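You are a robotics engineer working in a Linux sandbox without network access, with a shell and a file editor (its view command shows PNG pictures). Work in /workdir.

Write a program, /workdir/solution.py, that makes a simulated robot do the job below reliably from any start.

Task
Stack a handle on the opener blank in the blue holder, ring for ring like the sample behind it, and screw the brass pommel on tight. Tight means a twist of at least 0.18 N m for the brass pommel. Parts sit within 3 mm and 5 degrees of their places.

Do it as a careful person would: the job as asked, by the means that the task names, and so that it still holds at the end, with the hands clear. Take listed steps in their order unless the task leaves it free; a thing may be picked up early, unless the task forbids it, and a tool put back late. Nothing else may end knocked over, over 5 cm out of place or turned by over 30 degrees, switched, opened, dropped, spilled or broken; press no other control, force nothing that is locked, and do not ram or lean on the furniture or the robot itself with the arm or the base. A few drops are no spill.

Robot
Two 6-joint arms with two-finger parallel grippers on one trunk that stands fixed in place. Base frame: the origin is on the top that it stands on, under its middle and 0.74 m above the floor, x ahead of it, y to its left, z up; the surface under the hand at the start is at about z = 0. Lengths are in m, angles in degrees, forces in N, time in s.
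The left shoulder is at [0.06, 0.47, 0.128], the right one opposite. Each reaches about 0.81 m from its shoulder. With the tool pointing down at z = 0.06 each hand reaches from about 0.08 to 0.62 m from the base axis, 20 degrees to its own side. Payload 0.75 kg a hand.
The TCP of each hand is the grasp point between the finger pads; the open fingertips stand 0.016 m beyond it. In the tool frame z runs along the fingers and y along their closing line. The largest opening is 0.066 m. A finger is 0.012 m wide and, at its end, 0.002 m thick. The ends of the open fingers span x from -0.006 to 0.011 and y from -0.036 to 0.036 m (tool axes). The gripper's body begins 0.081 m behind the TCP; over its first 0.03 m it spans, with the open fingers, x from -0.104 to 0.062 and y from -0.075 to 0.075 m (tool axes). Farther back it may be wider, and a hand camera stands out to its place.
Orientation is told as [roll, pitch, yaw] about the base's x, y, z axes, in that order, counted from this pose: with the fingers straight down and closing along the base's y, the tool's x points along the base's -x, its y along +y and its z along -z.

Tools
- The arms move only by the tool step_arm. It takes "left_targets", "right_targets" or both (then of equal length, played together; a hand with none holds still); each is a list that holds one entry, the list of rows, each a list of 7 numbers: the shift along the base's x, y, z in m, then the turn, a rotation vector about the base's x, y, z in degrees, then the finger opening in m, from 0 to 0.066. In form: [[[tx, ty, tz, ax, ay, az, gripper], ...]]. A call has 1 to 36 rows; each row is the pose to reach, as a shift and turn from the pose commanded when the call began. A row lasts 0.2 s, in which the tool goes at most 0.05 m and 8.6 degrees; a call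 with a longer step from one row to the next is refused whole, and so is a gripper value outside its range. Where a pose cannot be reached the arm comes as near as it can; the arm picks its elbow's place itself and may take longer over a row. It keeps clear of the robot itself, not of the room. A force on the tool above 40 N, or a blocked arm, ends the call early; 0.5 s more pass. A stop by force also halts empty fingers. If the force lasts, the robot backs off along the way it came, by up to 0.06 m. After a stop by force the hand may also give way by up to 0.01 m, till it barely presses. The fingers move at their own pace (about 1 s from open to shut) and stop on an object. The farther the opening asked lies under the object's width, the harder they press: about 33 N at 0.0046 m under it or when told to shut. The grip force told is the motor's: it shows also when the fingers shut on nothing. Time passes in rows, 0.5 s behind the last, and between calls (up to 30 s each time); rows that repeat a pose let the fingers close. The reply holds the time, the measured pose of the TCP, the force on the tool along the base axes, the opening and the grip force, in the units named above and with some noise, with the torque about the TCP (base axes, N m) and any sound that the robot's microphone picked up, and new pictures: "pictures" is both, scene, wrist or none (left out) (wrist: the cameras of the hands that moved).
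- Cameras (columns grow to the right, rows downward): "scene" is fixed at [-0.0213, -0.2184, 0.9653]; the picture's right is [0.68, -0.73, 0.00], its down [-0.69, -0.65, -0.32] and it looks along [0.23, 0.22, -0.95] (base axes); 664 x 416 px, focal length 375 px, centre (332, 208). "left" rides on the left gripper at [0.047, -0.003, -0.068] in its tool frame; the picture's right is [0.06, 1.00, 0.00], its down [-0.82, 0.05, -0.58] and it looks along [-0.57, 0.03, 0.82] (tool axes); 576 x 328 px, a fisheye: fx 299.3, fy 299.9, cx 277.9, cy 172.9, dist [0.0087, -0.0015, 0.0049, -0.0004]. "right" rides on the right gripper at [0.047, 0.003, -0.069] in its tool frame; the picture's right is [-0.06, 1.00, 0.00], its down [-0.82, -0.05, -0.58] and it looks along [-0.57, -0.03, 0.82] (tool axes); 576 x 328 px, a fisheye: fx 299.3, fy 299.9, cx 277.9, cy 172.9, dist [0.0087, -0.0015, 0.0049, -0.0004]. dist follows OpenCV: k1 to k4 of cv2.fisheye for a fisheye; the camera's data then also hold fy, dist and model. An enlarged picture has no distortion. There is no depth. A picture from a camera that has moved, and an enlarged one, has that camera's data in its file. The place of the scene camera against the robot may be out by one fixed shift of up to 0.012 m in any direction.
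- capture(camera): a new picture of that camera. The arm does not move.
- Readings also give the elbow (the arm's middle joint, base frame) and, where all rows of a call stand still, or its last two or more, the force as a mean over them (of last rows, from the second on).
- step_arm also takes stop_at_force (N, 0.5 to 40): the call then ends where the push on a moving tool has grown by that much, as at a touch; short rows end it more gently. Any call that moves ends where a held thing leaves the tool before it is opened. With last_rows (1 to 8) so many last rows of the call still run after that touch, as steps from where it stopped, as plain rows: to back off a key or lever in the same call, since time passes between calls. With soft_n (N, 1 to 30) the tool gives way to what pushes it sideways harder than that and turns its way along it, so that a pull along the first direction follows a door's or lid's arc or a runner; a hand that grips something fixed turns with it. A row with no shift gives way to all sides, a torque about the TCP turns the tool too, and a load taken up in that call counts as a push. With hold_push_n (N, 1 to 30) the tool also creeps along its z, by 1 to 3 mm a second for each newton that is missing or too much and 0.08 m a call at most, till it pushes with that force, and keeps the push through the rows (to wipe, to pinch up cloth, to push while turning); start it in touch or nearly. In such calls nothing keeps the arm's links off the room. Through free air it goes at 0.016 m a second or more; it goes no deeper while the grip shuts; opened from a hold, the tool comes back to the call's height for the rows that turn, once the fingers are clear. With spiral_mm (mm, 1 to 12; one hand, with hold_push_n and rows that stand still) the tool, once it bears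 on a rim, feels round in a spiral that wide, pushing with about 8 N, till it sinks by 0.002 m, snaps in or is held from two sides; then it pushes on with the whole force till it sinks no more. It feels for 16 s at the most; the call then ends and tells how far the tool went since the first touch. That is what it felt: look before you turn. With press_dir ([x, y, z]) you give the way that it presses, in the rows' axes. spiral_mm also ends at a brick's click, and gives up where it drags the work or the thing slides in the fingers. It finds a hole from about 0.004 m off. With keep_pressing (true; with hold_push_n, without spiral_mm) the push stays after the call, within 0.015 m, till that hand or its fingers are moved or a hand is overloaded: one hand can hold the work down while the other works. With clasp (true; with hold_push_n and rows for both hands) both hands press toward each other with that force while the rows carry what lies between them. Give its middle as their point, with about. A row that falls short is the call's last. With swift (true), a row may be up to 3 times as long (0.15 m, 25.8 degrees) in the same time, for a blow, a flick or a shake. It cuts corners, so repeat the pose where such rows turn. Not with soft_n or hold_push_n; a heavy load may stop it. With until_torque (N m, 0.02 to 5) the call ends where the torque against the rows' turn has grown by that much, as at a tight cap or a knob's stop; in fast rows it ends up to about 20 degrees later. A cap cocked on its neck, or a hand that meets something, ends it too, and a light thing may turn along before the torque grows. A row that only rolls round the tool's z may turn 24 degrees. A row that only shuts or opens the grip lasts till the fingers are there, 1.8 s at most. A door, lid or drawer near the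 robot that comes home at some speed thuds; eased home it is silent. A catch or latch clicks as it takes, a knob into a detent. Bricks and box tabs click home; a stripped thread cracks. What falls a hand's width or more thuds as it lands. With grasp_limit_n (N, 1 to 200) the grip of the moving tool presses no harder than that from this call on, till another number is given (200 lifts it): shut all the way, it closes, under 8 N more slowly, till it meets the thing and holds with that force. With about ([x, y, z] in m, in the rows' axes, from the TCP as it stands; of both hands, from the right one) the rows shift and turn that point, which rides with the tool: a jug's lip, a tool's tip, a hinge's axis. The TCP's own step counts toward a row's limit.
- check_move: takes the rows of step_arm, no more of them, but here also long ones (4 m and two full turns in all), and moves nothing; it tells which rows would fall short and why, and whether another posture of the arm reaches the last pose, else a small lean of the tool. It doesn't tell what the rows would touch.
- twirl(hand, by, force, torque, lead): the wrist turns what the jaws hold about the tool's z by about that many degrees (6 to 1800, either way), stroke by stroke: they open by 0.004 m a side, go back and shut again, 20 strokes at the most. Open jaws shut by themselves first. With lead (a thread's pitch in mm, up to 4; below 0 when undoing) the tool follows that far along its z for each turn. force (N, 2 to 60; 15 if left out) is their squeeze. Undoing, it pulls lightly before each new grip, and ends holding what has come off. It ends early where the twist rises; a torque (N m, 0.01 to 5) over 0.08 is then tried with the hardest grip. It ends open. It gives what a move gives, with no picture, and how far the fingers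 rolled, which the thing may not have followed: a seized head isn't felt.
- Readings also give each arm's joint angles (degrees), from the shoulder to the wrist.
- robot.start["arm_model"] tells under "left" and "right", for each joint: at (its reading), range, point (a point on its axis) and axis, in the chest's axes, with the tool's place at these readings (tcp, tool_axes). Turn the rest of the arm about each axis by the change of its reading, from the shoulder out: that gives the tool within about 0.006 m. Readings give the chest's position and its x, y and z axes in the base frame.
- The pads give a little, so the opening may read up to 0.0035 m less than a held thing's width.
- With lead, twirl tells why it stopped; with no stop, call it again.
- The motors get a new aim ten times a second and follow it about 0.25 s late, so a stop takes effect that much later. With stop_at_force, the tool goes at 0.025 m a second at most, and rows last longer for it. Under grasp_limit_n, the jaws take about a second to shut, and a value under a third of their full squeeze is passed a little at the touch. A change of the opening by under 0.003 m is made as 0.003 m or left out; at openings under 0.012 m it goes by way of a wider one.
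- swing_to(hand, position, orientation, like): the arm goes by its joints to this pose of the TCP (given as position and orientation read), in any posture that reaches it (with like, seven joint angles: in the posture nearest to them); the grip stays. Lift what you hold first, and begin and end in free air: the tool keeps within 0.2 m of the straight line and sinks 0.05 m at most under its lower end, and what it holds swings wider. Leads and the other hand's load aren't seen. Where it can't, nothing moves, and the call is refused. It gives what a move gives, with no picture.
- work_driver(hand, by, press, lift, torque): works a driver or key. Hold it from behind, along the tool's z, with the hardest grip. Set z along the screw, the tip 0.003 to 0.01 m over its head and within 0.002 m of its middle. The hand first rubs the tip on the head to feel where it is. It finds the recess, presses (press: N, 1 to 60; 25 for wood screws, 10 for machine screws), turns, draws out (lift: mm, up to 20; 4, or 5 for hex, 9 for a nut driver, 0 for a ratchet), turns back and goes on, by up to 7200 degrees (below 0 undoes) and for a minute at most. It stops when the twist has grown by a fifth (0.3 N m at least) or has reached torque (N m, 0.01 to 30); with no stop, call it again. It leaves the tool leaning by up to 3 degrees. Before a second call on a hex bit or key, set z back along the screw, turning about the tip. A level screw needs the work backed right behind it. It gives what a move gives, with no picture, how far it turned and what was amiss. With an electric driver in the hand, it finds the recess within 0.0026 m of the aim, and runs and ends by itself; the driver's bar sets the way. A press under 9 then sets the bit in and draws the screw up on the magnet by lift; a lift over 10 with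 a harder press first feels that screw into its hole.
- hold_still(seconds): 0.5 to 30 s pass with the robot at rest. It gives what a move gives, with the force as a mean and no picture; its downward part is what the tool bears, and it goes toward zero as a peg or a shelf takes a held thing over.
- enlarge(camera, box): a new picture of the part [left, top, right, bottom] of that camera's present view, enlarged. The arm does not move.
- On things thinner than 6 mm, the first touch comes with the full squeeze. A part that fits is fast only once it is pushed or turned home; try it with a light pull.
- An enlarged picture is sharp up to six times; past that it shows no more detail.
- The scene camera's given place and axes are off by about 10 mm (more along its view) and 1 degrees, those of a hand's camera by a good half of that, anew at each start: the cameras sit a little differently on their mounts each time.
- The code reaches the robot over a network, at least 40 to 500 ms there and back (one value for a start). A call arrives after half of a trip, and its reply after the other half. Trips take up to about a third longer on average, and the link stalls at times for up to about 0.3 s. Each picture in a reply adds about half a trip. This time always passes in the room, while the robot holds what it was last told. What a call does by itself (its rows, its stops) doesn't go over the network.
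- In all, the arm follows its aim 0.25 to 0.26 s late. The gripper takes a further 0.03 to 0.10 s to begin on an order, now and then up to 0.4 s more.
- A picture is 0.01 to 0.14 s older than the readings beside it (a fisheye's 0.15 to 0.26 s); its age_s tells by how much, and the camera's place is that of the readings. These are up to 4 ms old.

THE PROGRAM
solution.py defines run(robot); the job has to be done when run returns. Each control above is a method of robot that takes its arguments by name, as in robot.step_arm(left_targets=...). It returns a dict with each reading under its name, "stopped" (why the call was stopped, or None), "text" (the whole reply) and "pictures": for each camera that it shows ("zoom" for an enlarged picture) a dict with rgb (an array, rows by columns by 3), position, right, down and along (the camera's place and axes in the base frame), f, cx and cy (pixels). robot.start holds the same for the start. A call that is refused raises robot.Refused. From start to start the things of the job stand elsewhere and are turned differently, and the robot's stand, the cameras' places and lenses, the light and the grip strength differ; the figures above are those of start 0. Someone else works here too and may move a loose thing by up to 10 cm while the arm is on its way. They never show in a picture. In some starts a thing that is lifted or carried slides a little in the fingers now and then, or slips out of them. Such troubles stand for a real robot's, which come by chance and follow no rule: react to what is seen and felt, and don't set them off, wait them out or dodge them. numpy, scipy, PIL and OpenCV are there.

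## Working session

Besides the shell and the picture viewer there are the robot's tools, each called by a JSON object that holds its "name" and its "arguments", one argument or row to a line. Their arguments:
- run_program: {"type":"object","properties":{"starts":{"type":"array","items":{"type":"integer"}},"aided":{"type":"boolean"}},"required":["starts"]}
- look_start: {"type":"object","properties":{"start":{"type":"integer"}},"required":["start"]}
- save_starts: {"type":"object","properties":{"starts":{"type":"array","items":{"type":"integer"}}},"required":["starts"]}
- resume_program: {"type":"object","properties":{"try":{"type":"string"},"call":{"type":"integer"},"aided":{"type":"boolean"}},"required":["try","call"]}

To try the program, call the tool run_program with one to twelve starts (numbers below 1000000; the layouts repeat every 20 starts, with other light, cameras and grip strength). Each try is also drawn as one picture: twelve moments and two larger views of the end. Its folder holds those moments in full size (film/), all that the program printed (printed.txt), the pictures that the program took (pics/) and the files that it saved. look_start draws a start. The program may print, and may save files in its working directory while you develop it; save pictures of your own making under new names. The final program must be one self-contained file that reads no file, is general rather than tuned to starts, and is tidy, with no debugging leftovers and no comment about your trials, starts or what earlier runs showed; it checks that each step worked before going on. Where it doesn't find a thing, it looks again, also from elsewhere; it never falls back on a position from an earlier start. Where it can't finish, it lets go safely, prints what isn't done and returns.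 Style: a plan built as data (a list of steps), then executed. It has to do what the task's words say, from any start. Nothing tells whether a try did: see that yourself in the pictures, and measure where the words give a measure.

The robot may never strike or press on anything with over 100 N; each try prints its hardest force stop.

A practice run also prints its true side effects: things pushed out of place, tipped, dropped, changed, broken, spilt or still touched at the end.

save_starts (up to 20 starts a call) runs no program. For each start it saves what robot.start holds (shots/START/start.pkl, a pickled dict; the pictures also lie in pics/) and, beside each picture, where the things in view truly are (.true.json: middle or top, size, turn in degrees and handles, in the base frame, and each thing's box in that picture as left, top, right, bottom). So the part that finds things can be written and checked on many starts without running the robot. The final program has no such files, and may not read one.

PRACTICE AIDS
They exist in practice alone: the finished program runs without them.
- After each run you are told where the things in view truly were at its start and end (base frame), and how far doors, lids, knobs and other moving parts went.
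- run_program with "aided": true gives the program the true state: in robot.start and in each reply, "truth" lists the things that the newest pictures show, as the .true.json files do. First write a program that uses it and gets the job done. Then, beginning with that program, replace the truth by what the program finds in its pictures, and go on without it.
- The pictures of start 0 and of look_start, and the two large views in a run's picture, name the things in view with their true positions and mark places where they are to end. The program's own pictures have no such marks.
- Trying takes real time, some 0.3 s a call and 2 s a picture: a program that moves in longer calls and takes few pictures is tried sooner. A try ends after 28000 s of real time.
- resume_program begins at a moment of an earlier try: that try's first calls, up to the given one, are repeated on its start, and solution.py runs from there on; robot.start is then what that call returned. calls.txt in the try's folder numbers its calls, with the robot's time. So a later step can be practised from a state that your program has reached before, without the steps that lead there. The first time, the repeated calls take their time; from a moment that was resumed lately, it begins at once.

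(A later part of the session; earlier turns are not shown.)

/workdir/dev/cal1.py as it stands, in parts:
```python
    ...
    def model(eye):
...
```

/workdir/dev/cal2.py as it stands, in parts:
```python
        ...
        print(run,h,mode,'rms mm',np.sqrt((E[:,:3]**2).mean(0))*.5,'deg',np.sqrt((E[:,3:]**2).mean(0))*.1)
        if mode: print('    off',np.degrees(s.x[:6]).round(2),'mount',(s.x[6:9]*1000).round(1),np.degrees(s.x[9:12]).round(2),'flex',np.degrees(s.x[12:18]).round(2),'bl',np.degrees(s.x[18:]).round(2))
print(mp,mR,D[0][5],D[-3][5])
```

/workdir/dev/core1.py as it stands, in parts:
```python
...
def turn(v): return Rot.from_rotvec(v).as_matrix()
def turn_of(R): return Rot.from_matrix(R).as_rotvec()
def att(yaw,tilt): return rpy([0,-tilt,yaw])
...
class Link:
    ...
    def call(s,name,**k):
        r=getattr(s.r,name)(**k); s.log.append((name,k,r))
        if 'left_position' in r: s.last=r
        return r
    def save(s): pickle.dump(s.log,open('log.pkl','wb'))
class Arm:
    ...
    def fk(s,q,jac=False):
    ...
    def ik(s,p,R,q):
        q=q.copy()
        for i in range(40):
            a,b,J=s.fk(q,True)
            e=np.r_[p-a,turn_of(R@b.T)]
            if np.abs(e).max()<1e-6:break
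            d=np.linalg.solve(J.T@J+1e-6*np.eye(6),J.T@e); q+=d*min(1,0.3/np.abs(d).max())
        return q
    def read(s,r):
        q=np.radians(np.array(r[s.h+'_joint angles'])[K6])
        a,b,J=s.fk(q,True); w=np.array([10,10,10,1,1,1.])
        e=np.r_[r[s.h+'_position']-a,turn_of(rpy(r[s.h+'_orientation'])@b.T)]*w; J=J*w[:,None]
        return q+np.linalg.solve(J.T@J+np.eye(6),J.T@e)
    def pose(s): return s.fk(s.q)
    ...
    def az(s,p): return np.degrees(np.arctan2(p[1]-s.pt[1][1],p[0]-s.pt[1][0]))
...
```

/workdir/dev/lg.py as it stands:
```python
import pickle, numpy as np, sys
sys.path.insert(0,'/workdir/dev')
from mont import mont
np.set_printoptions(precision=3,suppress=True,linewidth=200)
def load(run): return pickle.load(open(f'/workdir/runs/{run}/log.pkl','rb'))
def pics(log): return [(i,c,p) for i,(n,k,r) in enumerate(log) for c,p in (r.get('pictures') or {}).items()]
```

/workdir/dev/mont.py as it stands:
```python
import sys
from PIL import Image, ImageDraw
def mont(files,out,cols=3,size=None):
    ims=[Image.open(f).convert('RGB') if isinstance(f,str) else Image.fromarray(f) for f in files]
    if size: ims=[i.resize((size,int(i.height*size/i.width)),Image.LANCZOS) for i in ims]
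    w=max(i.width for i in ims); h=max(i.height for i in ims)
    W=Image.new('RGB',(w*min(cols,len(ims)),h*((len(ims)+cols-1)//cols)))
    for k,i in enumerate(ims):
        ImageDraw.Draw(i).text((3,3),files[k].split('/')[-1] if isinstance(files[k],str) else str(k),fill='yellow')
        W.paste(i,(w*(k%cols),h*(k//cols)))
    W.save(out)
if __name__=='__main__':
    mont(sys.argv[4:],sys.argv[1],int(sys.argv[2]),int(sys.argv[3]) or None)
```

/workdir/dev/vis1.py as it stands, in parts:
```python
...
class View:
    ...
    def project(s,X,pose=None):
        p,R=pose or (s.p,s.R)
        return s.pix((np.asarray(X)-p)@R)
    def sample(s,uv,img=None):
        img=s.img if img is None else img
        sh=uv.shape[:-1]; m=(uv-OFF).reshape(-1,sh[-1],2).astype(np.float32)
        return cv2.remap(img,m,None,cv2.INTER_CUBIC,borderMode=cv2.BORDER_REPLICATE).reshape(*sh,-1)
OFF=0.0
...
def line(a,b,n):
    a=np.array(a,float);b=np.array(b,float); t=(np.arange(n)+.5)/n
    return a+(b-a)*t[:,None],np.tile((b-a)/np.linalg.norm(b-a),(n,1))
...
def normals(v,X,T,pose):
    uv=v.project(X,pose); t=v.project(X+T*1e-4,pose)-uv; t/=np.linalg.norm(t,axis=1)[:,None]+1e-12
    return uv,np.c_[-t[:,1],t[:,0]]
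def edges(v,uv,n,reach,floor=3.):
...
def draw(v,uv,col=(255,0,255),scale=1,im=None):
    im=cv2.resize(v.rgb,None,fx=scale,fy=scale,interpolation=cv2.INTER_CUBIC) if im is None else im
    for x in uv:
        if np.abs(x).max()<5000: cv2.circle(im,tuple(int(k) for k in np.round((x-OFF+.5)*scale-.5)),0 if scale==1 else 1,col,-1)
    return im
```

```bash
cd /workdir/dev; sed -i 's/if mode: print/if 1: print/' cal2.py; python3 cal2.py | grep -A1 "start0 .* 0 rms" | grep off
cat > core2.py <<'EOF'
class Arm2(Arm):
    off=np.zeros(6)
    def tfk(s,q=None): return s.fk((s.q if q is None else q)+s.off)
    def band(s,q):
        p,R=s.fk(q); r=np.hypot(*(p-.14*R[:,2]-s.pt[1])[:2])
        return np.radians([.25,.5+1.25*r,.65,.17,.3,.17])
    def run(s,qs,hold=0,**k):
        pa,Ra=s.fk(s.aim); q=s.q; lead=s.aim-s.q; rows=[]
        for qn in qs:
            b=s.band(qn); lead=np.clip(lead+(qn-q)*2*b/np.radians(.1),-b,b); q=qn
            pc,Rc=s.fk(q+lead); rows.append([*(pc-pa),*np.degrees(turn_of(Rc@Ra.T)),s.grip])
        rows+=[rows[-1]]*hold
        r=s.link.call('step_arm',**{s.h+'_targets':[[list(map(float,x)) for x in rows]]},**k)
        qm=s.read(r); moved=np.abs(qm-s.q)>np.radians(.12)
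        lead=np.where(moved&(np.abs(lead)>=b*.99),lead,np.clip(q+lead-qm,-b,b))
        s.q=qm; s.aim=qm+lead; s.r=r
        return r
    def go(s,p,R,g=None,v=.025,w=6,**k):
        if g is not None: s.grip=g
        p0,R0=s.tfk(); rv=turn_of(R@R0.T); p=np.array(p,float)
        n=max(1,int(np.ceil(max(np.linalg.norm(p-p0)/v,np.degrees(np.linalg.norm(rv))/w))))
        q=s.q+s.off; qs=[]
        for i in range(1,n+1):
            q=s.ik(p0+(p-p0)*i/n,turn(rv*i/n)@R0,q); qs.append(q-s.off)
        r=s.run(qs,**k); s.say('go',p,R); return r
    def say(s,t,p,R):
        r=s.r; a,b=s.tfk()
        print(t,s.h,np.round(p,4),'err',np.round((a-p)*1000,1),np.round(np.degrees(turn_of(b@R.T)),1),'F',r[s.h+'_contact_force'],'gap',r[s.h+'_finger_gap'],r[s.h+'_gripper_force'],'t',r['t'],r['stopped'],[x for x in r['text'].split('\n') if 'sound' in x])
    def trim(s,p,R,tol=.0006,zt=.0012):
        for i in range(6):
            a,b,J=s.fk(s.q+s.off,True); e=p-a
            if np.hypot(*e[:2])<tol and abs(e[2])<zt: break
            w=np.array([1,1,1,.02,.02,.02]); E=np.r_[e,turn_of(R@b.T)]*w; J=J*w[:,None]
            if np.linalg.norm(e)<.006: J[:,1]=0
            d=np.linalg.solve(J.T@J+1e-6*np.eye(6),J.T@E)
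            s.run([s.q+d]); s.say('   trim',p,R)
    def jaws(s,g,hold=0,**k):
        s.grip=g; r=s.run([s.q],hold=hold,**k); s.say('jaws',*s.tfk()); return r
    def zoom(s,X,half,mount=np.zeros(3)):
        p,R=s.tfk(); sg=1 if s.h=='right' else -1
        Rc=np.array([[-.06*sg,.998,0],[-.816,-.05*sg,-.575],[-.574,-.034*sg,.818]]).T
        c=Rc.T@(R.T@(X-p)-[.047,.003*sg,-.0685]-mount); r=np.hypot(*c[:2]); uv=c[:2]/r*np.arctan2(r,c[2])*299.5+[277.9,172.9]
        return s.link.call('enlarge',camera=s.h,box=[int(uv[0]-half),max(0,int(uv[1]-half)),int(uv[0]+half),min(328,int(uv[1]+half))])
def show(r,name):
    print('      TRUTH',[(t['centre'],t['tilt']) for t in r.get('truth',[]) if t['name']==name or 'blank' in t['name']])
EOF
cd ..; cat dev/core1.py dev/core2.py > solution.py; cat >> solution.py <<'EOF'
def run(robot):
    L=Link(robot); a=Arm2(L,'right')
    a.off=np.radians(OFF); M=np.array(MOUNT)/1000
    Z=np.array([0,0,1.])
    tip=np.array([.25,0,.1915]); tilt=20
    for name,c,h,low in [('copper ring',np.array([.157,-.161,.0195]),.005,.09),('maple sleeve',np.array([.263,-.173,.01]),.02,0)]:
        R=att(a.az(c),tilt); hold=.009 if h<.01 else .002
        a.go([c[0],c[1],.26],R,g=.044)
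        g=c-R[:,2]*hold
        a.go(g+Z*.03,R,hold=2); a.trim(g+Z*.03,R); a.zoom(c,55,M)
        a.go(g,R,v=.01); a.trim(g,R); a.zoom(c,85,M)
        a.jaws(0,hold=1); show(a.zoom(c,60,M),name)
        a.go(g+Z*.02,R,v=.01)
        a.go([c[0],c[1],.24],R)
        R=att(a.az(tip),tilt); g=tip+Z*(h/2)-R[:,2]*hold
        a.go(g+Z*.025,R,hold=2); a.trim(g+Z*.025,R); show(a.zoom(tip+Z*.015,75,M),name)
        a.go(g+Z*.004,R,v=.01); a.trim(g+Z*.004,R); show(a.zoom(tip+Z*.005,60,M),name)
        a.go(g-Z*.008,R,v=.004); show(a.zoom(tip,60,M),name)
        if abs(a.tfk()[0][2]-g[2]+.008)<.003:
            if low: a.go(g-Z*low,R,v=.012); show(a.zoom(tip-Z*low,100,M),name)
            a.jaws(.044); show(a.zoom(tip-Z*.06,140,M),name)
            a.go(g+Z*.05-R[:,2]*.02,R)
        else: break
    L.save()
EOF
```

```text
    off [-0.28 -0.07 -0.11  0.36  1.03  1.83] mount [-0.   1.5  7.2] [-0.56  0.29 -0.19] flex [0. 0. 0. 0. 0. 0.] bl [0. 0. 0. 0. 0. 0.]
    off [-0.62 -0.62  0.46  1.36  0.6  -1.19] mount [-0.6 -3.5  1. ] [-0.32  0.06 -0.05] flex [0. 0. 0. 0. 0. 0.] bl [0. 0. 0. 0. 0. 0.]
```

```bash
cd /workdir; sed -i 's/np.radians(OFF)/np.radians([-0.62,-0.62,0.46,1.36,0.6,-1.19])/; s/np.array(MOUNT)/np.array([-.6,-3.5,1.])/' solution.py
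```

```text
(no output)
```

{"name": "run_program", "arguments": {
  "starts": [0],
  "aided": true
}}

```text
start 0: the program ran to its end; ended at 72 s after 73 calls; force stops 3, the hardest at 51 N; side effects: op ring7 is still touched; picture: runs/006_start0/film.png
truly, at the start (base frame, m): brass ferrule middle [0.398, 0.182, 0.023], turned -57.0 degrees; black spacer middle [0.1, -0.171, 0.02], turned -80.0 degrees; red spacer middle [0.381, 0.102, 0.02], turned -57.0 degrees; white spacer middle [0.177, -0.275, 0.02], turned -80.0 degrees; leather washer middle [0.416, 0.262, 0.022], turned -57.0 degrees; leather washer middle [0.12, -0.285, 0.022], turned -80.0 degrees; copper ring middle [0.318, 0.199, 0.02], turned -57.0 degrees; maple sleeve middle [0.263, -0.173, 0.01], turned 101.0 degrees; copper ring middle [0.157, -0.161, 0.02], turned -80.0 degrees; leather washer middle [0.478, 0.164, 0.022], turned -57.0 degrees; leather washer middle [0.214, -0.151, 0.022], turned -80.0 degrees; white spacer middle [0.11, -0.228, 0.02], turned -80.0 degrees; blue spacer middle [0.367, 0.231, 0.02], turned -57.0 degrees; black spacer middle [0.447, 0.213, 0.02], turned -57.0 degrees; brass pommel middle [0.155, -0.233, 0.022], turned 95.0 degrees; opener blank middle [0.25, 0.0, 0.1], turned -90.0 degrees
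truly, at the end (base frame, m): brass ferrule middle [0.398, 0.182, 0.023], turned -57.0 degrees; black spacer middle [0.105, -0.167, 0.02], turned -81.0 degrees; red spacer middle [0.381, 0.102, 0.02], turned -57.0 degrees; white spacer middle [0.181, -0.272, 0.02], turned -81.0 degrees; leather washer middle [0.416, 0.262, 0.022], turned -57.0 degrees; leather washer middle [0.124, -0.281, 0.022], turned -81.0 degrees; copper ring middle [0.318, 0.199, 0.02], turned -57.0 degrees; maple sleeve middle [0.249, -0.01, 0.191], turned 142.0 degrees; copper ring middle [0.251, 0.0, 0.079], turned -80.0 degrees; leather washer middle [0.478, 0.164, 0.022], turned -57.0 degrees; leather washer middle [0.219, -0.148, 0.022], turned -81.0 degrees; white spacer middle [0.114, -0.224, 0.02], turned -81.0 degrees; blue spacer middle [0.367, 0.231, 0.02], turned -57.0 degrees; black spacer middle [0.447, 0.213, 0.02], turned -57.0 degrees; brass pommel middle [0.159, -0.23, 0.022], turned 95.0 degrees; opener blank middle [0.252, 0.0, 0.1], turned -90.0 degrees
3] [ 2.3 -1.4 -0.9] F [-0.7, -1.7, 6.2] gap 0.0437 0.1 t 53.7 stopped in row 1 (right hand): the force on the tool passed its limit at 46 N (the readings are from after the stop); the commanded pose is now the measured one []
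   trim right [ 0.2626 -0.1736  0.0119] err [ 4.3  6.9 17.2] [ 2.5 -1.4 -0. ] F [-2.6, -3.3, 20.6] gap 0.0437 0.1 t 54.5 None []
   trim right [ 0.2626 -0.1736  0.0119] err [ 4.5  6.7 17.1] [ 2.6 -1.3 -0.7] F [-0.3, -3.1, 7.2] gap 0.0437 0.1 t 55.8 stopped in row 1 (right hand): the force on the tool passed its limit at 40 N (the readings are from after the stop); the commanded pose is now the measured one []
jaws right [ 0.267  -0.1664  0.0294] err [0. 0. 0.] [0. 0. 0.] F [-0.5, 0.5, 2.3] gap 0.0241 32.9 t 57.4 None []
      TRUTH [([0.267, -0.17, 0.01], 1)]
go right [ 0.2626 -0.1736  0.0319] err [3.2 5.5 7. ] [ 1.4 -0.8  0.3] F [0.6, 0.9, -4.8] gap 0.0241 33.2 t 58.4 None []
go right [ 0.263 -0.173  0.24 ] err [ 1.6  2.5 -0.5] [-0.  -0.1 -0.1] F [0.9, -0.4, -3.7] gap 0.0241 33.1 t 60.8 None []
go right [ 0.2497 -0.0006  0.2284] err [-0.2 -0.1 -6.1] [-0.4  0.4 -0.3] F [-3.3, -10.0, -3.5] gap 0.0241 33.1 t 63.2 None []
   trim right [ 0.2497 -0.0006  0.2284] err [0.3 0.  1.1] [-0.2 -0.1 -0. ] F [1.6, 1.1, -2.2] gap 0.0241 33.1 t 64.0 None []
      TRUTH [([0.25, -0.004, 0.21], 3), ([0.25, 0.0, 0.1], 0)]
go right [ 0.2497 -0.0006  0.2074] err [ 0.  -0.5 14.3] [ 1.9 -0.5  0.4] F [1.5, 7.7, 9.4] gap 0.0241 33.2 t 65.4 None []
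   trim right [ 0.2497 -0.0006  0.2074] err [ 1.4 -0.3  7.4] [ 1.  -0.4 -0.1] F [-0.9, -2.6, 17.1] gap 0.0248 33.1 t 66.2 None []
   trim right [ 0.2497 -0.0006  0.2074] err [ 0.9 -1.1 -5.6] [-1.   0.1 -0.3] F [0.4, 1.3, 16.2] gap 0.0244 32.6 t 67.0 None []
   trim right [ 0.2497 -0.0006  0.2074] err [ 0.6  1.9 -5.5] [-1.4  0.5 -0.1] F [-2.5, -7.9, 3.8] gap 0.0241 32.1 t 67.8 None []
   trim right [ 0.2497 -0.0006  0.2074] err [-0.3 -0.3 -5.6] [-2.3  1.2 -0. ] F [-3.8, -9.0, 0.7] gap 0.0241 33.5 t 68.6 None []
   trim right [ 0.2497 -0.0006  0.2074] err [ 0.7 -0.5 -4.6] [-3.1  1.   0.3] F [-3.3, -8.9, -4.1] gap 0.0241 32.7 t 69.5 None []
   trim right [ 0.2497 -0.0006  0.2074] err [-1.4  0.7 -1.3] [-3.1  1.4  0.4] F [-3.2, -9.1, -3.2] gap 0.0241 32.8 t 70.3 None []
      TRUTH [([0.246, -0.008, 0.197], 68), ([0.251, 0.0, 0.1], 1)]
go right [ 0.2497 -0.0006  0.1954] err [ 1.2 -1.1  6.3] [ 0.7 -0.5 -0.3] F [3.3, 8.8, 6.8] gap 0.0241 32.9 t 71.7 None []
      TRUTH [([0.249, -0.01, 0.191], 73), ([0.252, 0.0, 0.1], 1)]
```

```bash
cd /workdir; head -48 runs/006_start0/printed.txt | cut -c1-200 | sed 's/ None \[\]//; s/right //'; python3 -c "
from dev.lg import *
P=pics(load('006_start0'))[3:]
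mont([p[2]['rgb'] for p in P[:12]],'tmp/a.png',4,440)
"
```

```text
go [ 0.157 -0.161  0.26 ] err [-1.6 -1.5  3.2] [-0.3  1.4  0.4] F [2.6, 5.2, 2.9] gap 0.044 0.1 t 3.2
go [ 0.1561 -0.1639  0.058 ] err [-2.6 -5.1 -1. ] [-0.1 -0.3  0.2] F [1.1, 0.2, 4.8] gap 0.044 0.1 t 6.0
   trim [ 0.1561 -0.1639  0.058 ] err [1.2 0.  0.1] [ 1.9 -0.4 -0.2] F [-1.0, 1.7, 4.0] gap 0.044 0.1 t 6.9
   trim [ 0.1561 -0.1639  0.058 ] err [ 0.1 -0.1 -0.4] [ 1.7 -0.5  0.1] F [-0.2, -4.7, -0.4] gap 0.044 0.1 t 7.7
go [ 0.1561 -0.1639  0.028 ] err [-0.9 -1.4  1.2] [-0.1 -0.  -0.1] F [0.8, -1.7, 6.3] gap 0.044 0.0 t 9.1
   trim [ 0.1561 -0.1639  0.028 ] err [0.2 1.5 1.1] [ 1.2 -0.3 -0.2] F [-1.9, 0.2, 9.3] gap 0.044 1.0 t 9.9
   trim [ 0.1561 -0.1639  0.028 ] err [0.4 1.6 0.9] [ 1.5 -0.2 -0.3] F [-1.5, 3.1, 10.4] gap 0.044 0.7 t 10.7
   trim [ 0.1561 -0.1639  0.028 ] err [0.4 1.7 1. ] [ 1.4 -0.4 -0.3] F [0.5, 6.3, 12.5] gap 0.044 0.9 t 11.6
   trim [ 0.1561 -0.1639  0.028 ] err [0.3 1.7 0.9] [ 1.4 -0.4  0. ] F [1.5, 8.9, 9.8] gap 0.044 0.2 t 12.4
   trim [ 0.1561 -0.1639  0.028 ] err [0.4 0.1 1. ] [ 1.1 -0.2 -0.2] F [0.1, 7.2, 10.4] gap 0.0444 1.3 t 13.2
jaws [ 0.1549 -0.1646  0.0291] err [0. 0. 0.] [0. 0. 0.] F [-1.9, 6.3, 10.2] gap 0.0248 33.5 t 14.8
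      TRUTH [([0.318, 0.199, 0.02], 0), ([0.158, -0.161, 0.02], 0)]
go [ 0.1561 -0.1639  0.048 ] err [ 2.7 -2.4 -2.1] [-0.4 -0.2  0.5] F [-0.5, 1.0, -5.8] gap 0.0248 33.0 t 15.9
go [ 0.157 -0.161  0.24 ] err [-1.7  0.8 -1.5] [-0.4 -0.2  0.1] F [1.7, 0.4, -5.4] gap 0.0248 32.6 t 18.2
go [ 0.2488 -0.0029  0.2275] err [ 0.9  0.3 -6.5] [-0.7  0.5 -0.3] F [-3.1, -8.6, -2.3] gap 0.0248 32.6 t 20.8
   trim [ 0.2488 -0.0029  0.2275] err [-0.9  1.9 -1.1] [-0.1  0.2  0. ] F [0.2, 0.7, -3.8] gap 0.0248 33.1 t 21.6
   trim [ 0.2488 -0.0029  0.2275] err [ 1.4 -0.2  1.2] [-0.2 -0.   0.1] F [0.0, 0.8, -4.3] gap 0.0248 32.6 t 22.4
   trim [ 0.2488 -0.0029  0.2275] err [-1.7  0.1 -1.5] [-0.5  0.1  0.1] F [3.3, 9.2, 2.7] gap 0.0248 32.9 t 23.2
   trim [ 0.2488 -0.0029  0.2275] err [0.6 0.6 3. ] [-0.  -0.1 -0.1] F [-0.5, -0.7, -4.2] gap 0.0248 33.2 t 24.0
   trim [ 0.2488 -0.0029  0.2275] err [ 0.4 -1.3 -2. ] [-0.5  0.3 -0.2] F [3.7, 9.1, 3.0] gap 0.0248 33.2 t 24.8
   trim [ 0.2488 -0.0029  0.2275] err [-0.   1.4  3.2] [ 0.2 -0.1  0.2] F [0.8, -1.1, -4.1] gap 0.0248 33.3 t 25.6
      TRUTH [([0.318, 0.199, 0.02], 0), ([0.251, 0.004, 0.22], 0), ([0.25, 0.0, 0.1], 0)]
go [ 0.2488 -0.0029  0.2065] err [-1.2 -1.6 -4.4] [-0.6  0.2 -0.1] F [3.5, 9.7, 3.4] gap 0.0248 32.9 t 27.0
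   trim [ 0.2488 -0.0029  0.2065] err [0.5 0.2 1.8] [ 0.2  0.2 -0.1] F [0.6, 0.8, -3.6] gap 0.0248 33.1 t 27.8
   trim [ 0.2488 -0.0029  0.2065] err [-0.9  0.3 -0.7] [ 0.  -0.   0.2] F [2.8, 6.2, 0.8] gap 0.0248 33.3 t 28.6
   trim [ 0.2488 -0.0029  0.2065] err [1.8 0.1 2.6] [ 0.2 -0.2 -0.1] F [-0.2, 0.4, -4.0] gap 0.0248 33.4 t 29.4
   trim [ 0.2488 -0.0029  0.2065] err [-2.3 -0.1 -0.3] [-0.2  0.1  0.2] F [3.3, 9.8, 2.9] gap 0.0248 32.8 t 30.3
   trim [ 0.2488 -0.0029  0.2065] err [ 1.1 -1.  -3.3] [ 0.1  0.1 -0.2] F [3.4, 9.5, 2.4] gap 0.0248 32.8 t 31.1
   trim [ 0.2488 -0.0029  0.2065] err [-1.4 -0.9 -1.5] [-0.2  0.1  0.1] F [1.2, -0.9, -4.6] gap 0.0248 33.2 t 31.9
      TRUTH [([0.318, 0.199, 0.02], 0), ([0.251, 0.001, 0.194], 1), ([0.25, 0.0, 0.1], 0)]
go [ 0.2488 -0.0029  0.1945] err [ 0.  -0.8 -1.1] [-0.4 -0.2 -0. ] F [0.4, 0.6, 3.3] gap 0.0248 32.9 t 33.3
      TRUTH [([0.318, 0.199, 0.02], 0), ([0.252, 0.001, 0.182], 1), ([0.251, 0.0, 0.1], 1)]
go [ 0.2488 -0.0029  0.1125] err [-0.2 -2.4  0.2] [ 0.1  0.2 -0.2] F [0.2, 2.6, 3.3] gap 0.0248 32.6 t 35.5
      TRUTH [([0.318, 0.199, 0.02], 0), ([0.252, -0.001, 0.101], 1), ([0.251, -0.001, 0.1], 1)]
jaws [ 0.2487 -0.0058  0.1107] err [0. 0. 0.] [0. 0. 0.] F [1.7, 1.5, 2.3] gap 0.0437 0.1 t 36.8
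      TRUTH [([0.318, 0.199, 0.02], 0), ([0.25, 0.0, 0.079], 0), ([0.25, 0.0, 0.1], 0)]
go [ 0.2463 -0.0092  0.2713] err [-1.4  5.5  3.7] [-0.  -0.3  0.4] F [-3.5, -9.1, -5.3] gap 0.0437 0.1 t 39.0
go [ 0.263 -0.173  0.26 ] err [ 1.  -0.3  5.1] [ 0.4 -0.2 -0. ] F [3.9, 5.6, 3.8] gap 0.0437 0.0 t 41.0
go [ 0.2626 -0.1736  0.0419] err [-4.2 -5.5  0.2] [-0.3  0.  -0.1] F [0.7, 1.0, 3.7] gap 0.0437 0.0 t 43.9
   trim [ 0.2626 -0.1736  0.0419] err [3.1 1.7 1.4] [0.6 0.1 0. ] F [-4.2, -3.9, 1.7] gap 0.0437 0.0 t 44.7
   trim [ 0.2626 -0.1736  0.0419] err [-1.2 -1.9 -2.7] [-0.8  0.3 -0. ] F [0.2, 1.7, 2.0] gap 0.0437 0.2 t 45.5
   trim [ 0.2626 -0.1736  0.0419] err [1.3 2.5 1.6] [-0.4  0.4  0.2] F [-3.9, -5.2, -0.1] gap 0.0437 0.1 t 46.3
   trim [ 0.2626 -0.1736  0.0419] err [-1.3 -3.1 -2.8] [-1.4  0.8 -0.2] F [0.9, 1.8, 1.1] gap 0.0437 0.0 t 47.1
   trim [ 0.2626 -0.1736  0.0419] err [2.5 2.6 2.9] [-0.7  0.4 -0.3] F [-2.8, -6.1, -0.7] gap 0.0437 0.1 t 47.9
   trim [ 0.2626 -0.1736  0.0419] err [-1.9 -0.9 -1.9] [-1.1  1.   0.2] F [0.7, 0.2, 3.4] gap 0.0437 0.1 t 48.7
go [ 0.2626 -0.1736  0.0119] err [ 3.3  5.8 17. ] [ 2.3 -1.2  0.1] F [-5.9, -9.2, 30.2] gap 0.0437 0.0 t 50.1
   trim [ 0.2626 -0.1736  0.0119] err [ 3.8  6.2 16.8] [ 2.5 -1.5 -0.3] F [-4.6, -6.5, 21.6] gap 0.0437 0.2 t 51.1 stopped in row 1 (right hand): the force on the tool passed its limit at 51 N (
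   trim [ 0.2626 -0.1736  0.0119] err [ 4.1  6.4 17. ] [ 2.8 -1.2 -0.3] F [-1.9, -0.4, 14.4] gap 0.044 0.1 t 51.9
```

View /workdir/tmp/a.png

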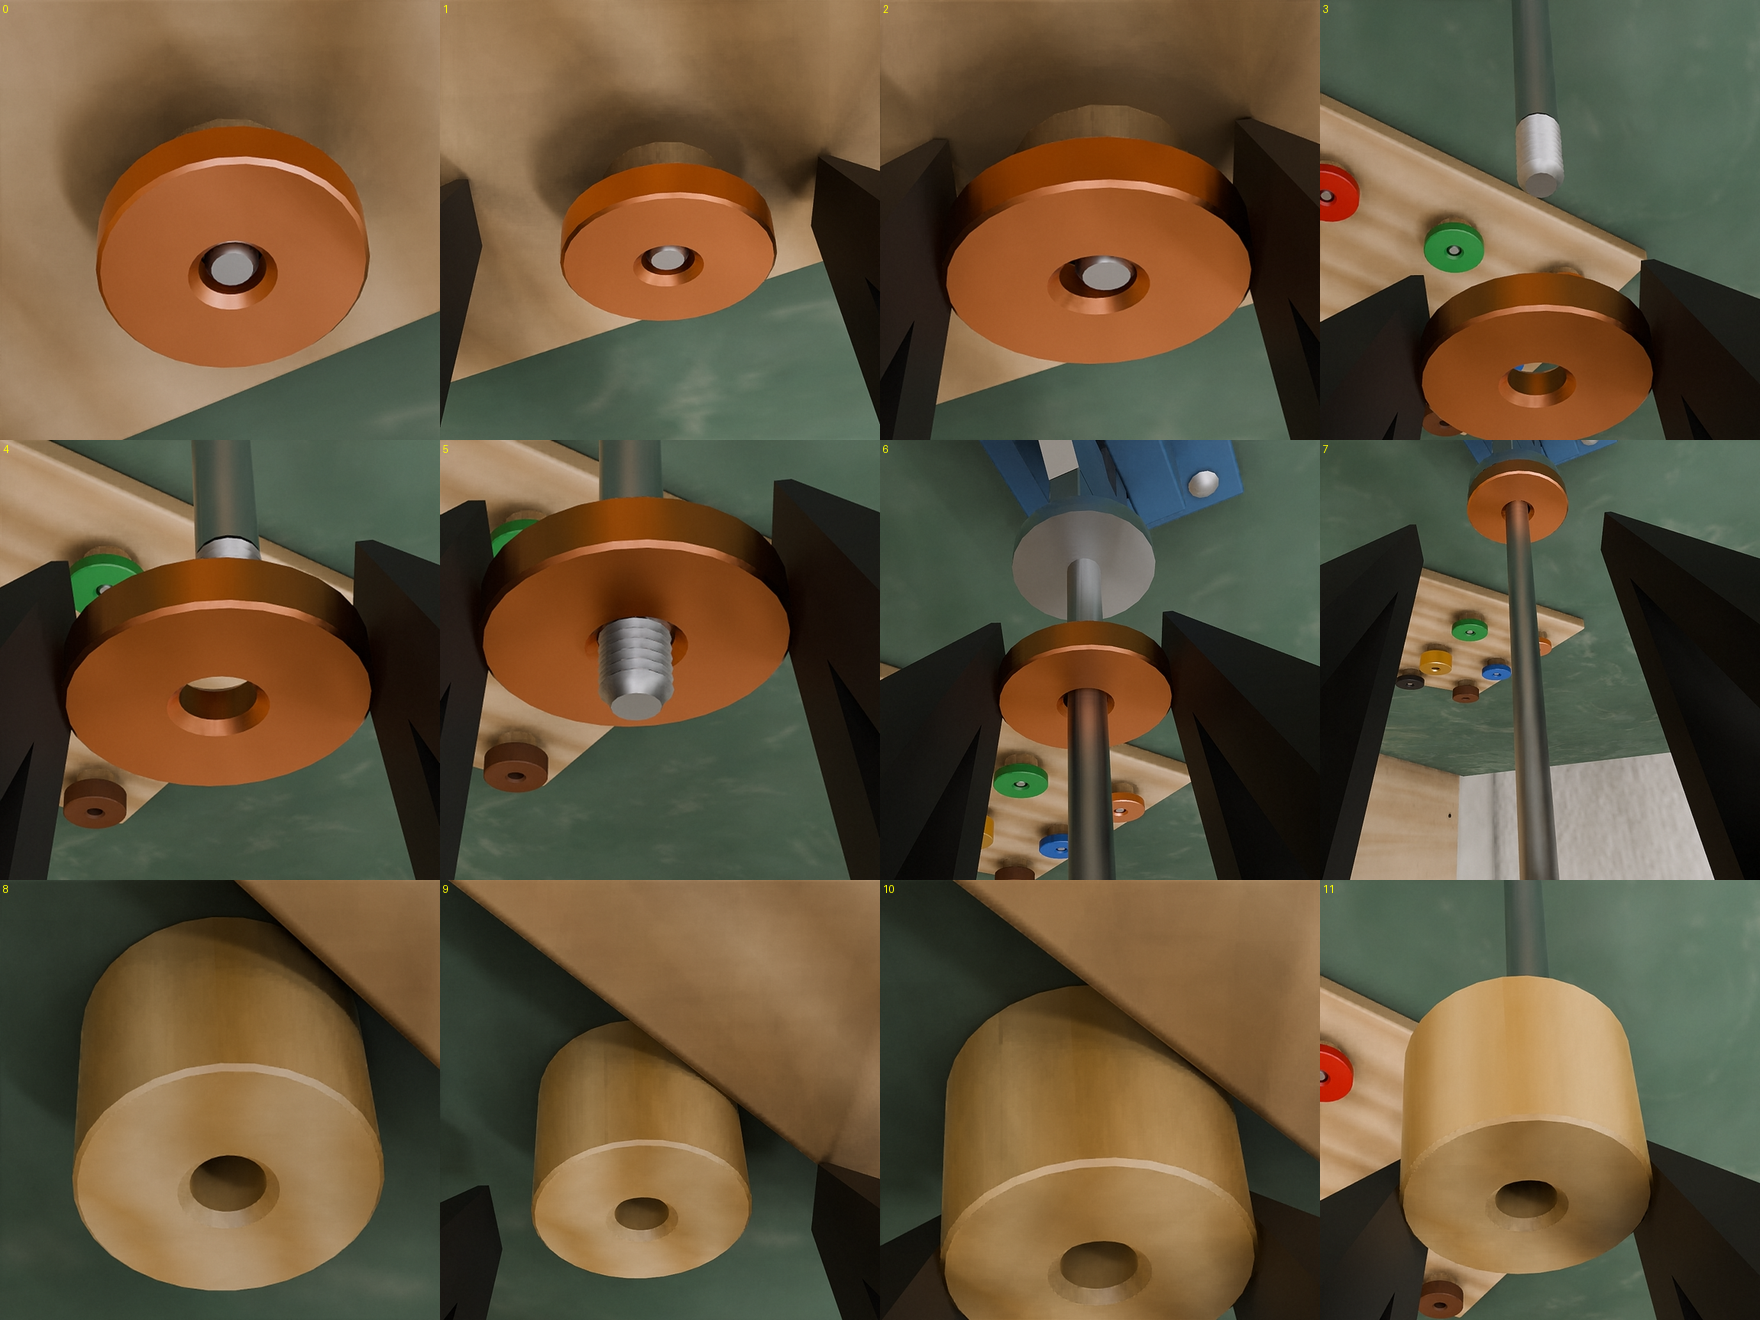

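```bash
cd /workdir; ls -l --time-style=full-iso runs/006_start0/ runs/006_start0/pics/*.png | awk '{print $7,$9}' | cut -c1-8,19- | tr '\n' ';'; echo; cd dev; cat > fr2.py <<'EOF'
from lg import *
from core1 import *
log=load('006_start0'); h='right'; a=Arm(None,h,log[0][2]); p,R=a.pose(); qc=a.q; qp=a.q
for i,(n,k,r) in enumerate(log[1:62]):
    if h+'_targets' not in k: continue
    row=np.array(k[h+'_targets'][0][-1]); p=p+row[:3]; R=turn(np.radians(row[3:6]))@R
    q=a.read(r); qn=a.ik(p,R,q)
    if len(k[h+'_targets'][0])<4 and (14<i<36 or i>43): print(i,'cmd',np.degrees(qn-qc).round(2),'got',np.degrees(q-qp).round(2),'lag',np.degrees(qn-q).round(2))
    qc=qn; qp=q
EOF
python3 fr2.py
```

```text
00:00:00 runs/006_start0/pics/000_left.png;00:00:00 runs/006_start0/pics/000_right.png;00:00:00 runs/006_start0/pics/000_scene.png;00:00:00 runs/006_start0/pics/006_zoom.png;00:00:00 runs/006_start0/pics/014_zoom.png;00:00:00 runs/006_start0/pics/016_zoom.png;00:00:00 runs/006_start0/pics/028_zoom.png;00:00:00 runs/006_start0/pics/037_zoom.png;00:00:00 runs/006_start0/pics/039_zoom.png;00:00:00 runs/006_start0/pics/042_zoom.png;00:00:00 runs/006_start0/pics/044_zoom.png;00:00:00 runs/006_start0/pics/056_zoom.png;00:00:00 runs/006_start0/pics/065_zoom.png;00:00:00 runs/006_start0/pics/068_zoom.png;00:00:00 runs/006_start0/pics/074_zoom.png;00:00:00 runs/006_start0/pics/083_zoom.png;00:00:00 runs/006_start0/pics/085_zoom.png; ; ; ;00:00:00 calls.txt;23:40:28 film;00:00:00 film.png;23:39:43 log.pkl;23:39:43 pics;23:39:43 printed.txt;23:36:16 solution.py;
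17 cmd [ 0.64 -2.76 -0.14 -0.22 -0.03 -0.46] got [ 0.3  -0.19 -0.63 -0.1   0.23  0.01] lag [ 0.65 -1.46 -0.41 -1.53 -0.84  0.57]
18 cmd [-0.66 -0.   -0.31 -0.03  0.72 -0.15] got [-0.32 -0.22 -0.11 -0.04  0.32 -0.44] lag [ 0.31 -1.24 -0.61 -1.52 -0.44  0.86]
19 cmd [ 0.66  0.    1.49  0.   -0.62  0.66] got [ 0.37  0.01  0.44 -0.07 -0.15  0.39] lag [ 0.6  -1.25  0.45 -1.45 -0.92  1.13]
20 cmd [-0.71  0.02 -1.56  0.3   0.51 -0.36] got [-0.19 -0.04 -0.68 -0.07  0.23  0.06] lag [ 0.09 -1.19 -0.43 -1.08 -0.64  0.71]
21 cmd [-0.02 -0.    1.8   0.15 -0.63 -0.12] got [-0.13 -0.02  0.85  0.21 -0.23 -0.09] lag [ 0.21 -1.17  0.53 -1.14 -1.03  0.68]
22 cmd [ 0.62  0.02 -1.6  -0.3  -0.07 -0.05] got [ 0.16 -0.02 -0.79 -0.01 -0.02 -0.21] lag [ 0.67 -1.14 -0.29 -1.43 -1.08  0.85]
24 cmd [-0.22 -0.23  6.08 -0.16 -4.37  0.62] got [ 0.07 -0.12  5.45 -0.21 -4.44  0.42] lag [ 0.37 -1.25  0.35 -1.37 -1.02  1.05]
25 cmd [-0.31  0.02 -2.04  0.5   0.75 -0.61] got [-0.24 -0.04 -0.97  0.38  0.27 -0.29] lag [ 0.29 -1.2  -0.72 -1.25 -0.55  0.73]
26 cmd [ 0.62 -0.01  1.62 -0.57 -0.79  0.19] got [ 0.24 -0.04  0.53 -0.24 -0.43 -0.03] lag [ 0.68 -1.16  0.37 -1.58 -0.9   0.94]
27 cmd [-0.61  0.02 -1.46  0.06  0.74  0.2 ] got [-0.27 -0.02 -0.54 -0.06  0.31  0.02] lag [ 0.34 -1.12 -0.55 -1.46 -0.47  1.12]
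28 cmd [ 0.65 -0.    1.73  0.29 -0.8   0.07] got [ 0.41 -0.    0.45  0.03  0.05  0.1 ] lag [ 0.58 -1.12  0.74 -1.2  -1.32  1.09]
29 cmd [-0.75  0.   -0.02  0.04 -0.28 -0.21] got [-0.47 -0.06  0.71  0.17 -0.9  -0.1 ] lag [ 0.3  -1.06  0.   -1.34 -0.7   0.98]
30 cmd [ 0.71  0.   -1.18 -0.46  1.1   0.19] got [ 0.29 -0.   -0.4  -0.05  0.67  0.  ] lag [ 0.71 -1.05 -0.77 -1.75 -0.28  1.17]
32 cmd [-0.5   2.16  3.08 -0.09 -2.79  0.13] got [ 0.04  0.29  1.78 -0.51 -1.99  0.24] lag [ 0.18  0.82  0.52 -1.33 -1.07  1.06]
44 cmd [ 0.04  0.02  1.53 -0.5   0.34  0.63] got [ 0.    0.02  0.79 -0.6   0.23  0.8 ] lag [ 0.61  1.96 -0.18 -2.98 -0.94  3.39]
45 cmd [ 0.07  0.   -1.88  0.69  0.15 -0.81] got [-0.02  0.03 -1.25  0.11  0.45 -0.02] lag [ 0.71  1.93 -0.81 -2.4  -1.24  2.59]
46 cmd [ 0.21  0.03  1.89  0.2  -0.79 -0.36] got [ 0.07  0.05  0.96  0.68 -0.34 -0.9 ] lag [ 0.84  1.91  0.13 -2.88 -1.69  3.13]
48 cmd [-0.26  4.24  2.41 -1.99 -7.91  2.12] got [-0.12  1.59  2.08  0.32 -7.74 -0.28] lag [ 0.7   4.55  0.46 -5.19 -1.86  5.52]
49 cmd [ 0.38  2.47  0.31 -0.69 -0.19  0.69] got [ 0.1   0.01  0.13 -0.59 -0.47  1.  ] lag [ 0.99  7.01  0.63 -5.29 -1.58  5.21]
50 cmd [-0.16  2.65  0.04 -0.    0.78 -0.74] got [-0.28  0.01 -0.03  1.31 -0.05 -1.39] lag [ 1.11  9.65  0.7  -6.6  -0.76  5.86]
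51 cmd [ 0.26  2.8  -0.1  -1.22  0.31  1.27] got [ 0.42  0.11 -0.2  -2.03  0.4   2.57] lag [ 0.95 12.34  0.8  -5.8  -0.86  4.56]
52 cmd [-0.61  2.76 -0.03  0.32 -0.74 -1.21] got [-0.01 -0.07 -0.01 -0.09 -0.02  0.18] lag [ 0.35 15.17  0.78 -5.38 -1.58  3.16]
53 cmd [-0.02  3.08 -0.23  0.04 -0.15 -0.95] got [-0.24  0.05  0.01  1.29 -0.18 -2.18] lag [ 0.57 18.2   0.54 -6.64 -1.54  4.4 ]
54 cmd [ 0.51  3.3  -0.47 -0.72  0.5   0.77] got [ 0.01 -0.01  0.01 -0.19  0.01  0.81] lag [ 1.07 21.51  0.05 -7.17 -1.05  4.36]
56 cmd [ 0. -0.  0. -0. -0.  0.] got [ 0.06 -0.05  0.    0.02 -0.09  0.11] lag [ 1.02 21.55  0.05 -7.18 -0.97  4.24]
58 cmd [ 0.34 -3.64 -0.42 -0.19  3.99 -0.69] got [-0.03 -1.29 -1.24  0.08  3.91 -1.12] lag [ 1.39 19.2   0.88 -7.45 -0.88  4.67]
```

```bash
cd /workdir/dev; cat > vis2.py <<'EOF'
from vis1 import *
def lathe(profile,eye,creases=(),n=64,step=.001):
    P=np.array(profile,float); a=np.arange(n)*2*np.pi/n; u=np.c_[np.cos(a),np.sin(a)]
    d=np.diff(P,axis=0); L=np.hypot(*d.T); N=np.c_[d[:,1],-d[:,0]]/L[:,None]
    D=np.hypot(*eye[:2]); az=np.arctan2(eye[1],eye[0])
    off=N[:,0]*P[:-1,0]+N[:,1]*(P[:-1,1]-eye[2])
    face=N[:,:1]*(u@eye[:2])>off[:,None]; X=[];T=[];G=[]
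    for k in range(1,len(P)-1):
        m=(face[k-1]|face[k]) if k in creases else face[k-1]!=face[k]
        X.append(np.c_[P[k,0]*u[m],np.full(m.sum(),P[k,1])]); T.append(np.c_[-u[m,1],u[m,0],0*a[m]]); G+=[k]*m.sum()
    for k in range(len(d)):
        if N[k,0]>0 and abs(off[k])<N[k,0]*D and L[k]>step*.7:
            m=max(1,int(L[k]/step))
            for s in(-1,1):
                b=az+s*np.arccos(off[k]/(N[k,0]*D)); e=np.array([np.cos(b),np.sin(b)])
                x,t=line([*(P[k,0]*e),P[k,1]],[*(P[k+1,0]*e),P[k+1,1]],m); X.append(x);T.append(t);G+=[100+k]*m
    return np.vstack(X),np.vstack(T),np.array(G)
def ring_prof(h,R=.013,c=.0005,rh=.0033,ch=.001):
    return [(0,0),(R-c,0),(R,c),(R,h-c),(R-c,h),(rh+ch,h),(rh,h-ch),(rh,h-ch-.001)]
def fit_obj(v,model,c,R,sig,reaches,mask=None):
    c0,R0=c.copy(),R.copy()
    for reach in reaches:
        X,T,G=model((v.p-c)@R); X=X@R.T; T=T@R.T
        uv,n=normals(v,X+c,T,None); d,w=edges(v,uv,n,reach,1.5)
        if mask is not None: w=w*(v.sample(uv[None],mask)[0,:,0]<.5)
        g=np.stack([((v.project(X+c+e)-uv)*n).sum(1)/1e-5 for e in np.eye(3)*1e-5],1); J=np.c_[g,np.cross(X,g)]
        x=np.zeros(6); P=np.diag(1/np.array(sig)**2); e0=np.r_[c0-c,turn_of(R0@R.T)]
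        for it in range(5):
            r=d-J@x; ww=w/(1+(r/(reach*.25))**2)**2
            H=J.T@(J*ww[:,None])+P; x=np.linalg.solve(H,J.T@(ww*d)+P@e0)
        c=c+x[:3]; R=turn(x[3:])@R
    return c,R,H,(uv,n,r,w,G,np.linalg.norm(g,axis=1))
def ray(v,uv):
    d=np.r_[(np.array(uv)-v.c)/v.f,1]; return v.R@d/np.linalg.norm(d)
EOF
cat > geo1.py <<'EOF'
from lg import *
from vis2 import *
P=pics(load('006_start0'))[3:]; ims=[]
k=576/440
for i,h,hole,width in [(0,.005,(233,268),272),(2,.005,(219,276),304),(4,.005,(218,262),304),(8,.02,(229,305),309),(9,.02,(202,333),219)]:
    v=View(P[i][2]); d=ray(v,np.array(hole)*k); top=v.p+d*(.026*v.f[0]/(width*k))/(d@v.R[:,2])**1.5
    prof=ring_prof(h); model=lambda e:lathe(prof,e,(2,3,4,5,6),128)
    c,R,H,(uv,n,r,w,G,s)=fit_obj(v,model,top-[0,0,h],np.eye(3),[.01,.01,.01,.05,.05,1e-4],(12,12,8,8,6,5,4,4,3,3,3))
    print(i,c*1000,np.degrees(turn_of(R)),'f',v.f[0],'sd',np.sqrt(np.diag(np.linalg.inv(H)))[:3]*1000)
    print('   ',{int(g):(int((w[G==g]>0).sum()),round(float(np.median(r[(G==g)&(w>0)])),2)) for g in np.unique(G) if (w[G==g]>0).any()})
    im=draw(v,uv,(0,255,255),2); x0,y0=np.maximum(uv.min(0)*2-20,0).astype(int); ims.append(im[y0:y0+760,x0:x0+850])
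mont([ims[1],ims[2],ims[3]],'../tmp/a.png',2)
EOF
python3 geo1.py
```

```text
0 [ 153.338 -156.63    20.289] [ 0.372 -0.903 -0.   ] f 1398.3 sd [0.016 0.049 0.052]
    {2: (56, 0.18), 3: (112, -0.44), 4: (128, 0.4), 5: (128, -0.4), 6: (128, -0.72), 102: (8, 0.01), 103: (2, -0.07)}
2 [ 154.235 -156.661   20.556] [ 0.155 -0.91  -0.   ] f 1381.9 sd [0.019 0.055 0.039]
    {1: (14, 0.22), 2: (53, 0.06), 3: (82, -1.78), 4: (128, 0.21), 5: (127, -0.64), 6: (99, -0.62), 101: (2, 0.04), 102: (6, 0.66), 103: (2, -0.13)}
4 [248.046   4.053 195.381] [-0.886 -1.028 -0.   ] f 1384.8 sd [0.024 0.052 0.039]
    {1: (13, 0.23), 2: (57, -0.05), 3: (83, -1.68), 4: (128, 0.2), 5: (128, -0.59), 6: (99, -0.63), 101: (2, 0.0), 102: (6, 0.43), 103: (2, 0.01)}
8 [ 260.328 -169.932    2.008] [-0.557 -0.73   0.   ] f 1450.2 sd [0.021 0.024 0.027]
    {2: (56, 0.04), 3: (103, -0.31), 4: (128, 0.86), 5: (128, -0.6), 6: (128, -1.02), 102: (38, 0.02), 103: (2, -0.09)}
9 [ 264.535 -167.051    3.074] [-0.243 -0.661  0.   ] f 894.1 sd [0.038 0.036 0.032]
    {2: (39, -0.02), 3: (89, -0.36), 4: (128, 0.57), 5: (127, -0.36), 6: (104, -0.7), 102: (38, -0.02), 103: (2, 0.08)}
```

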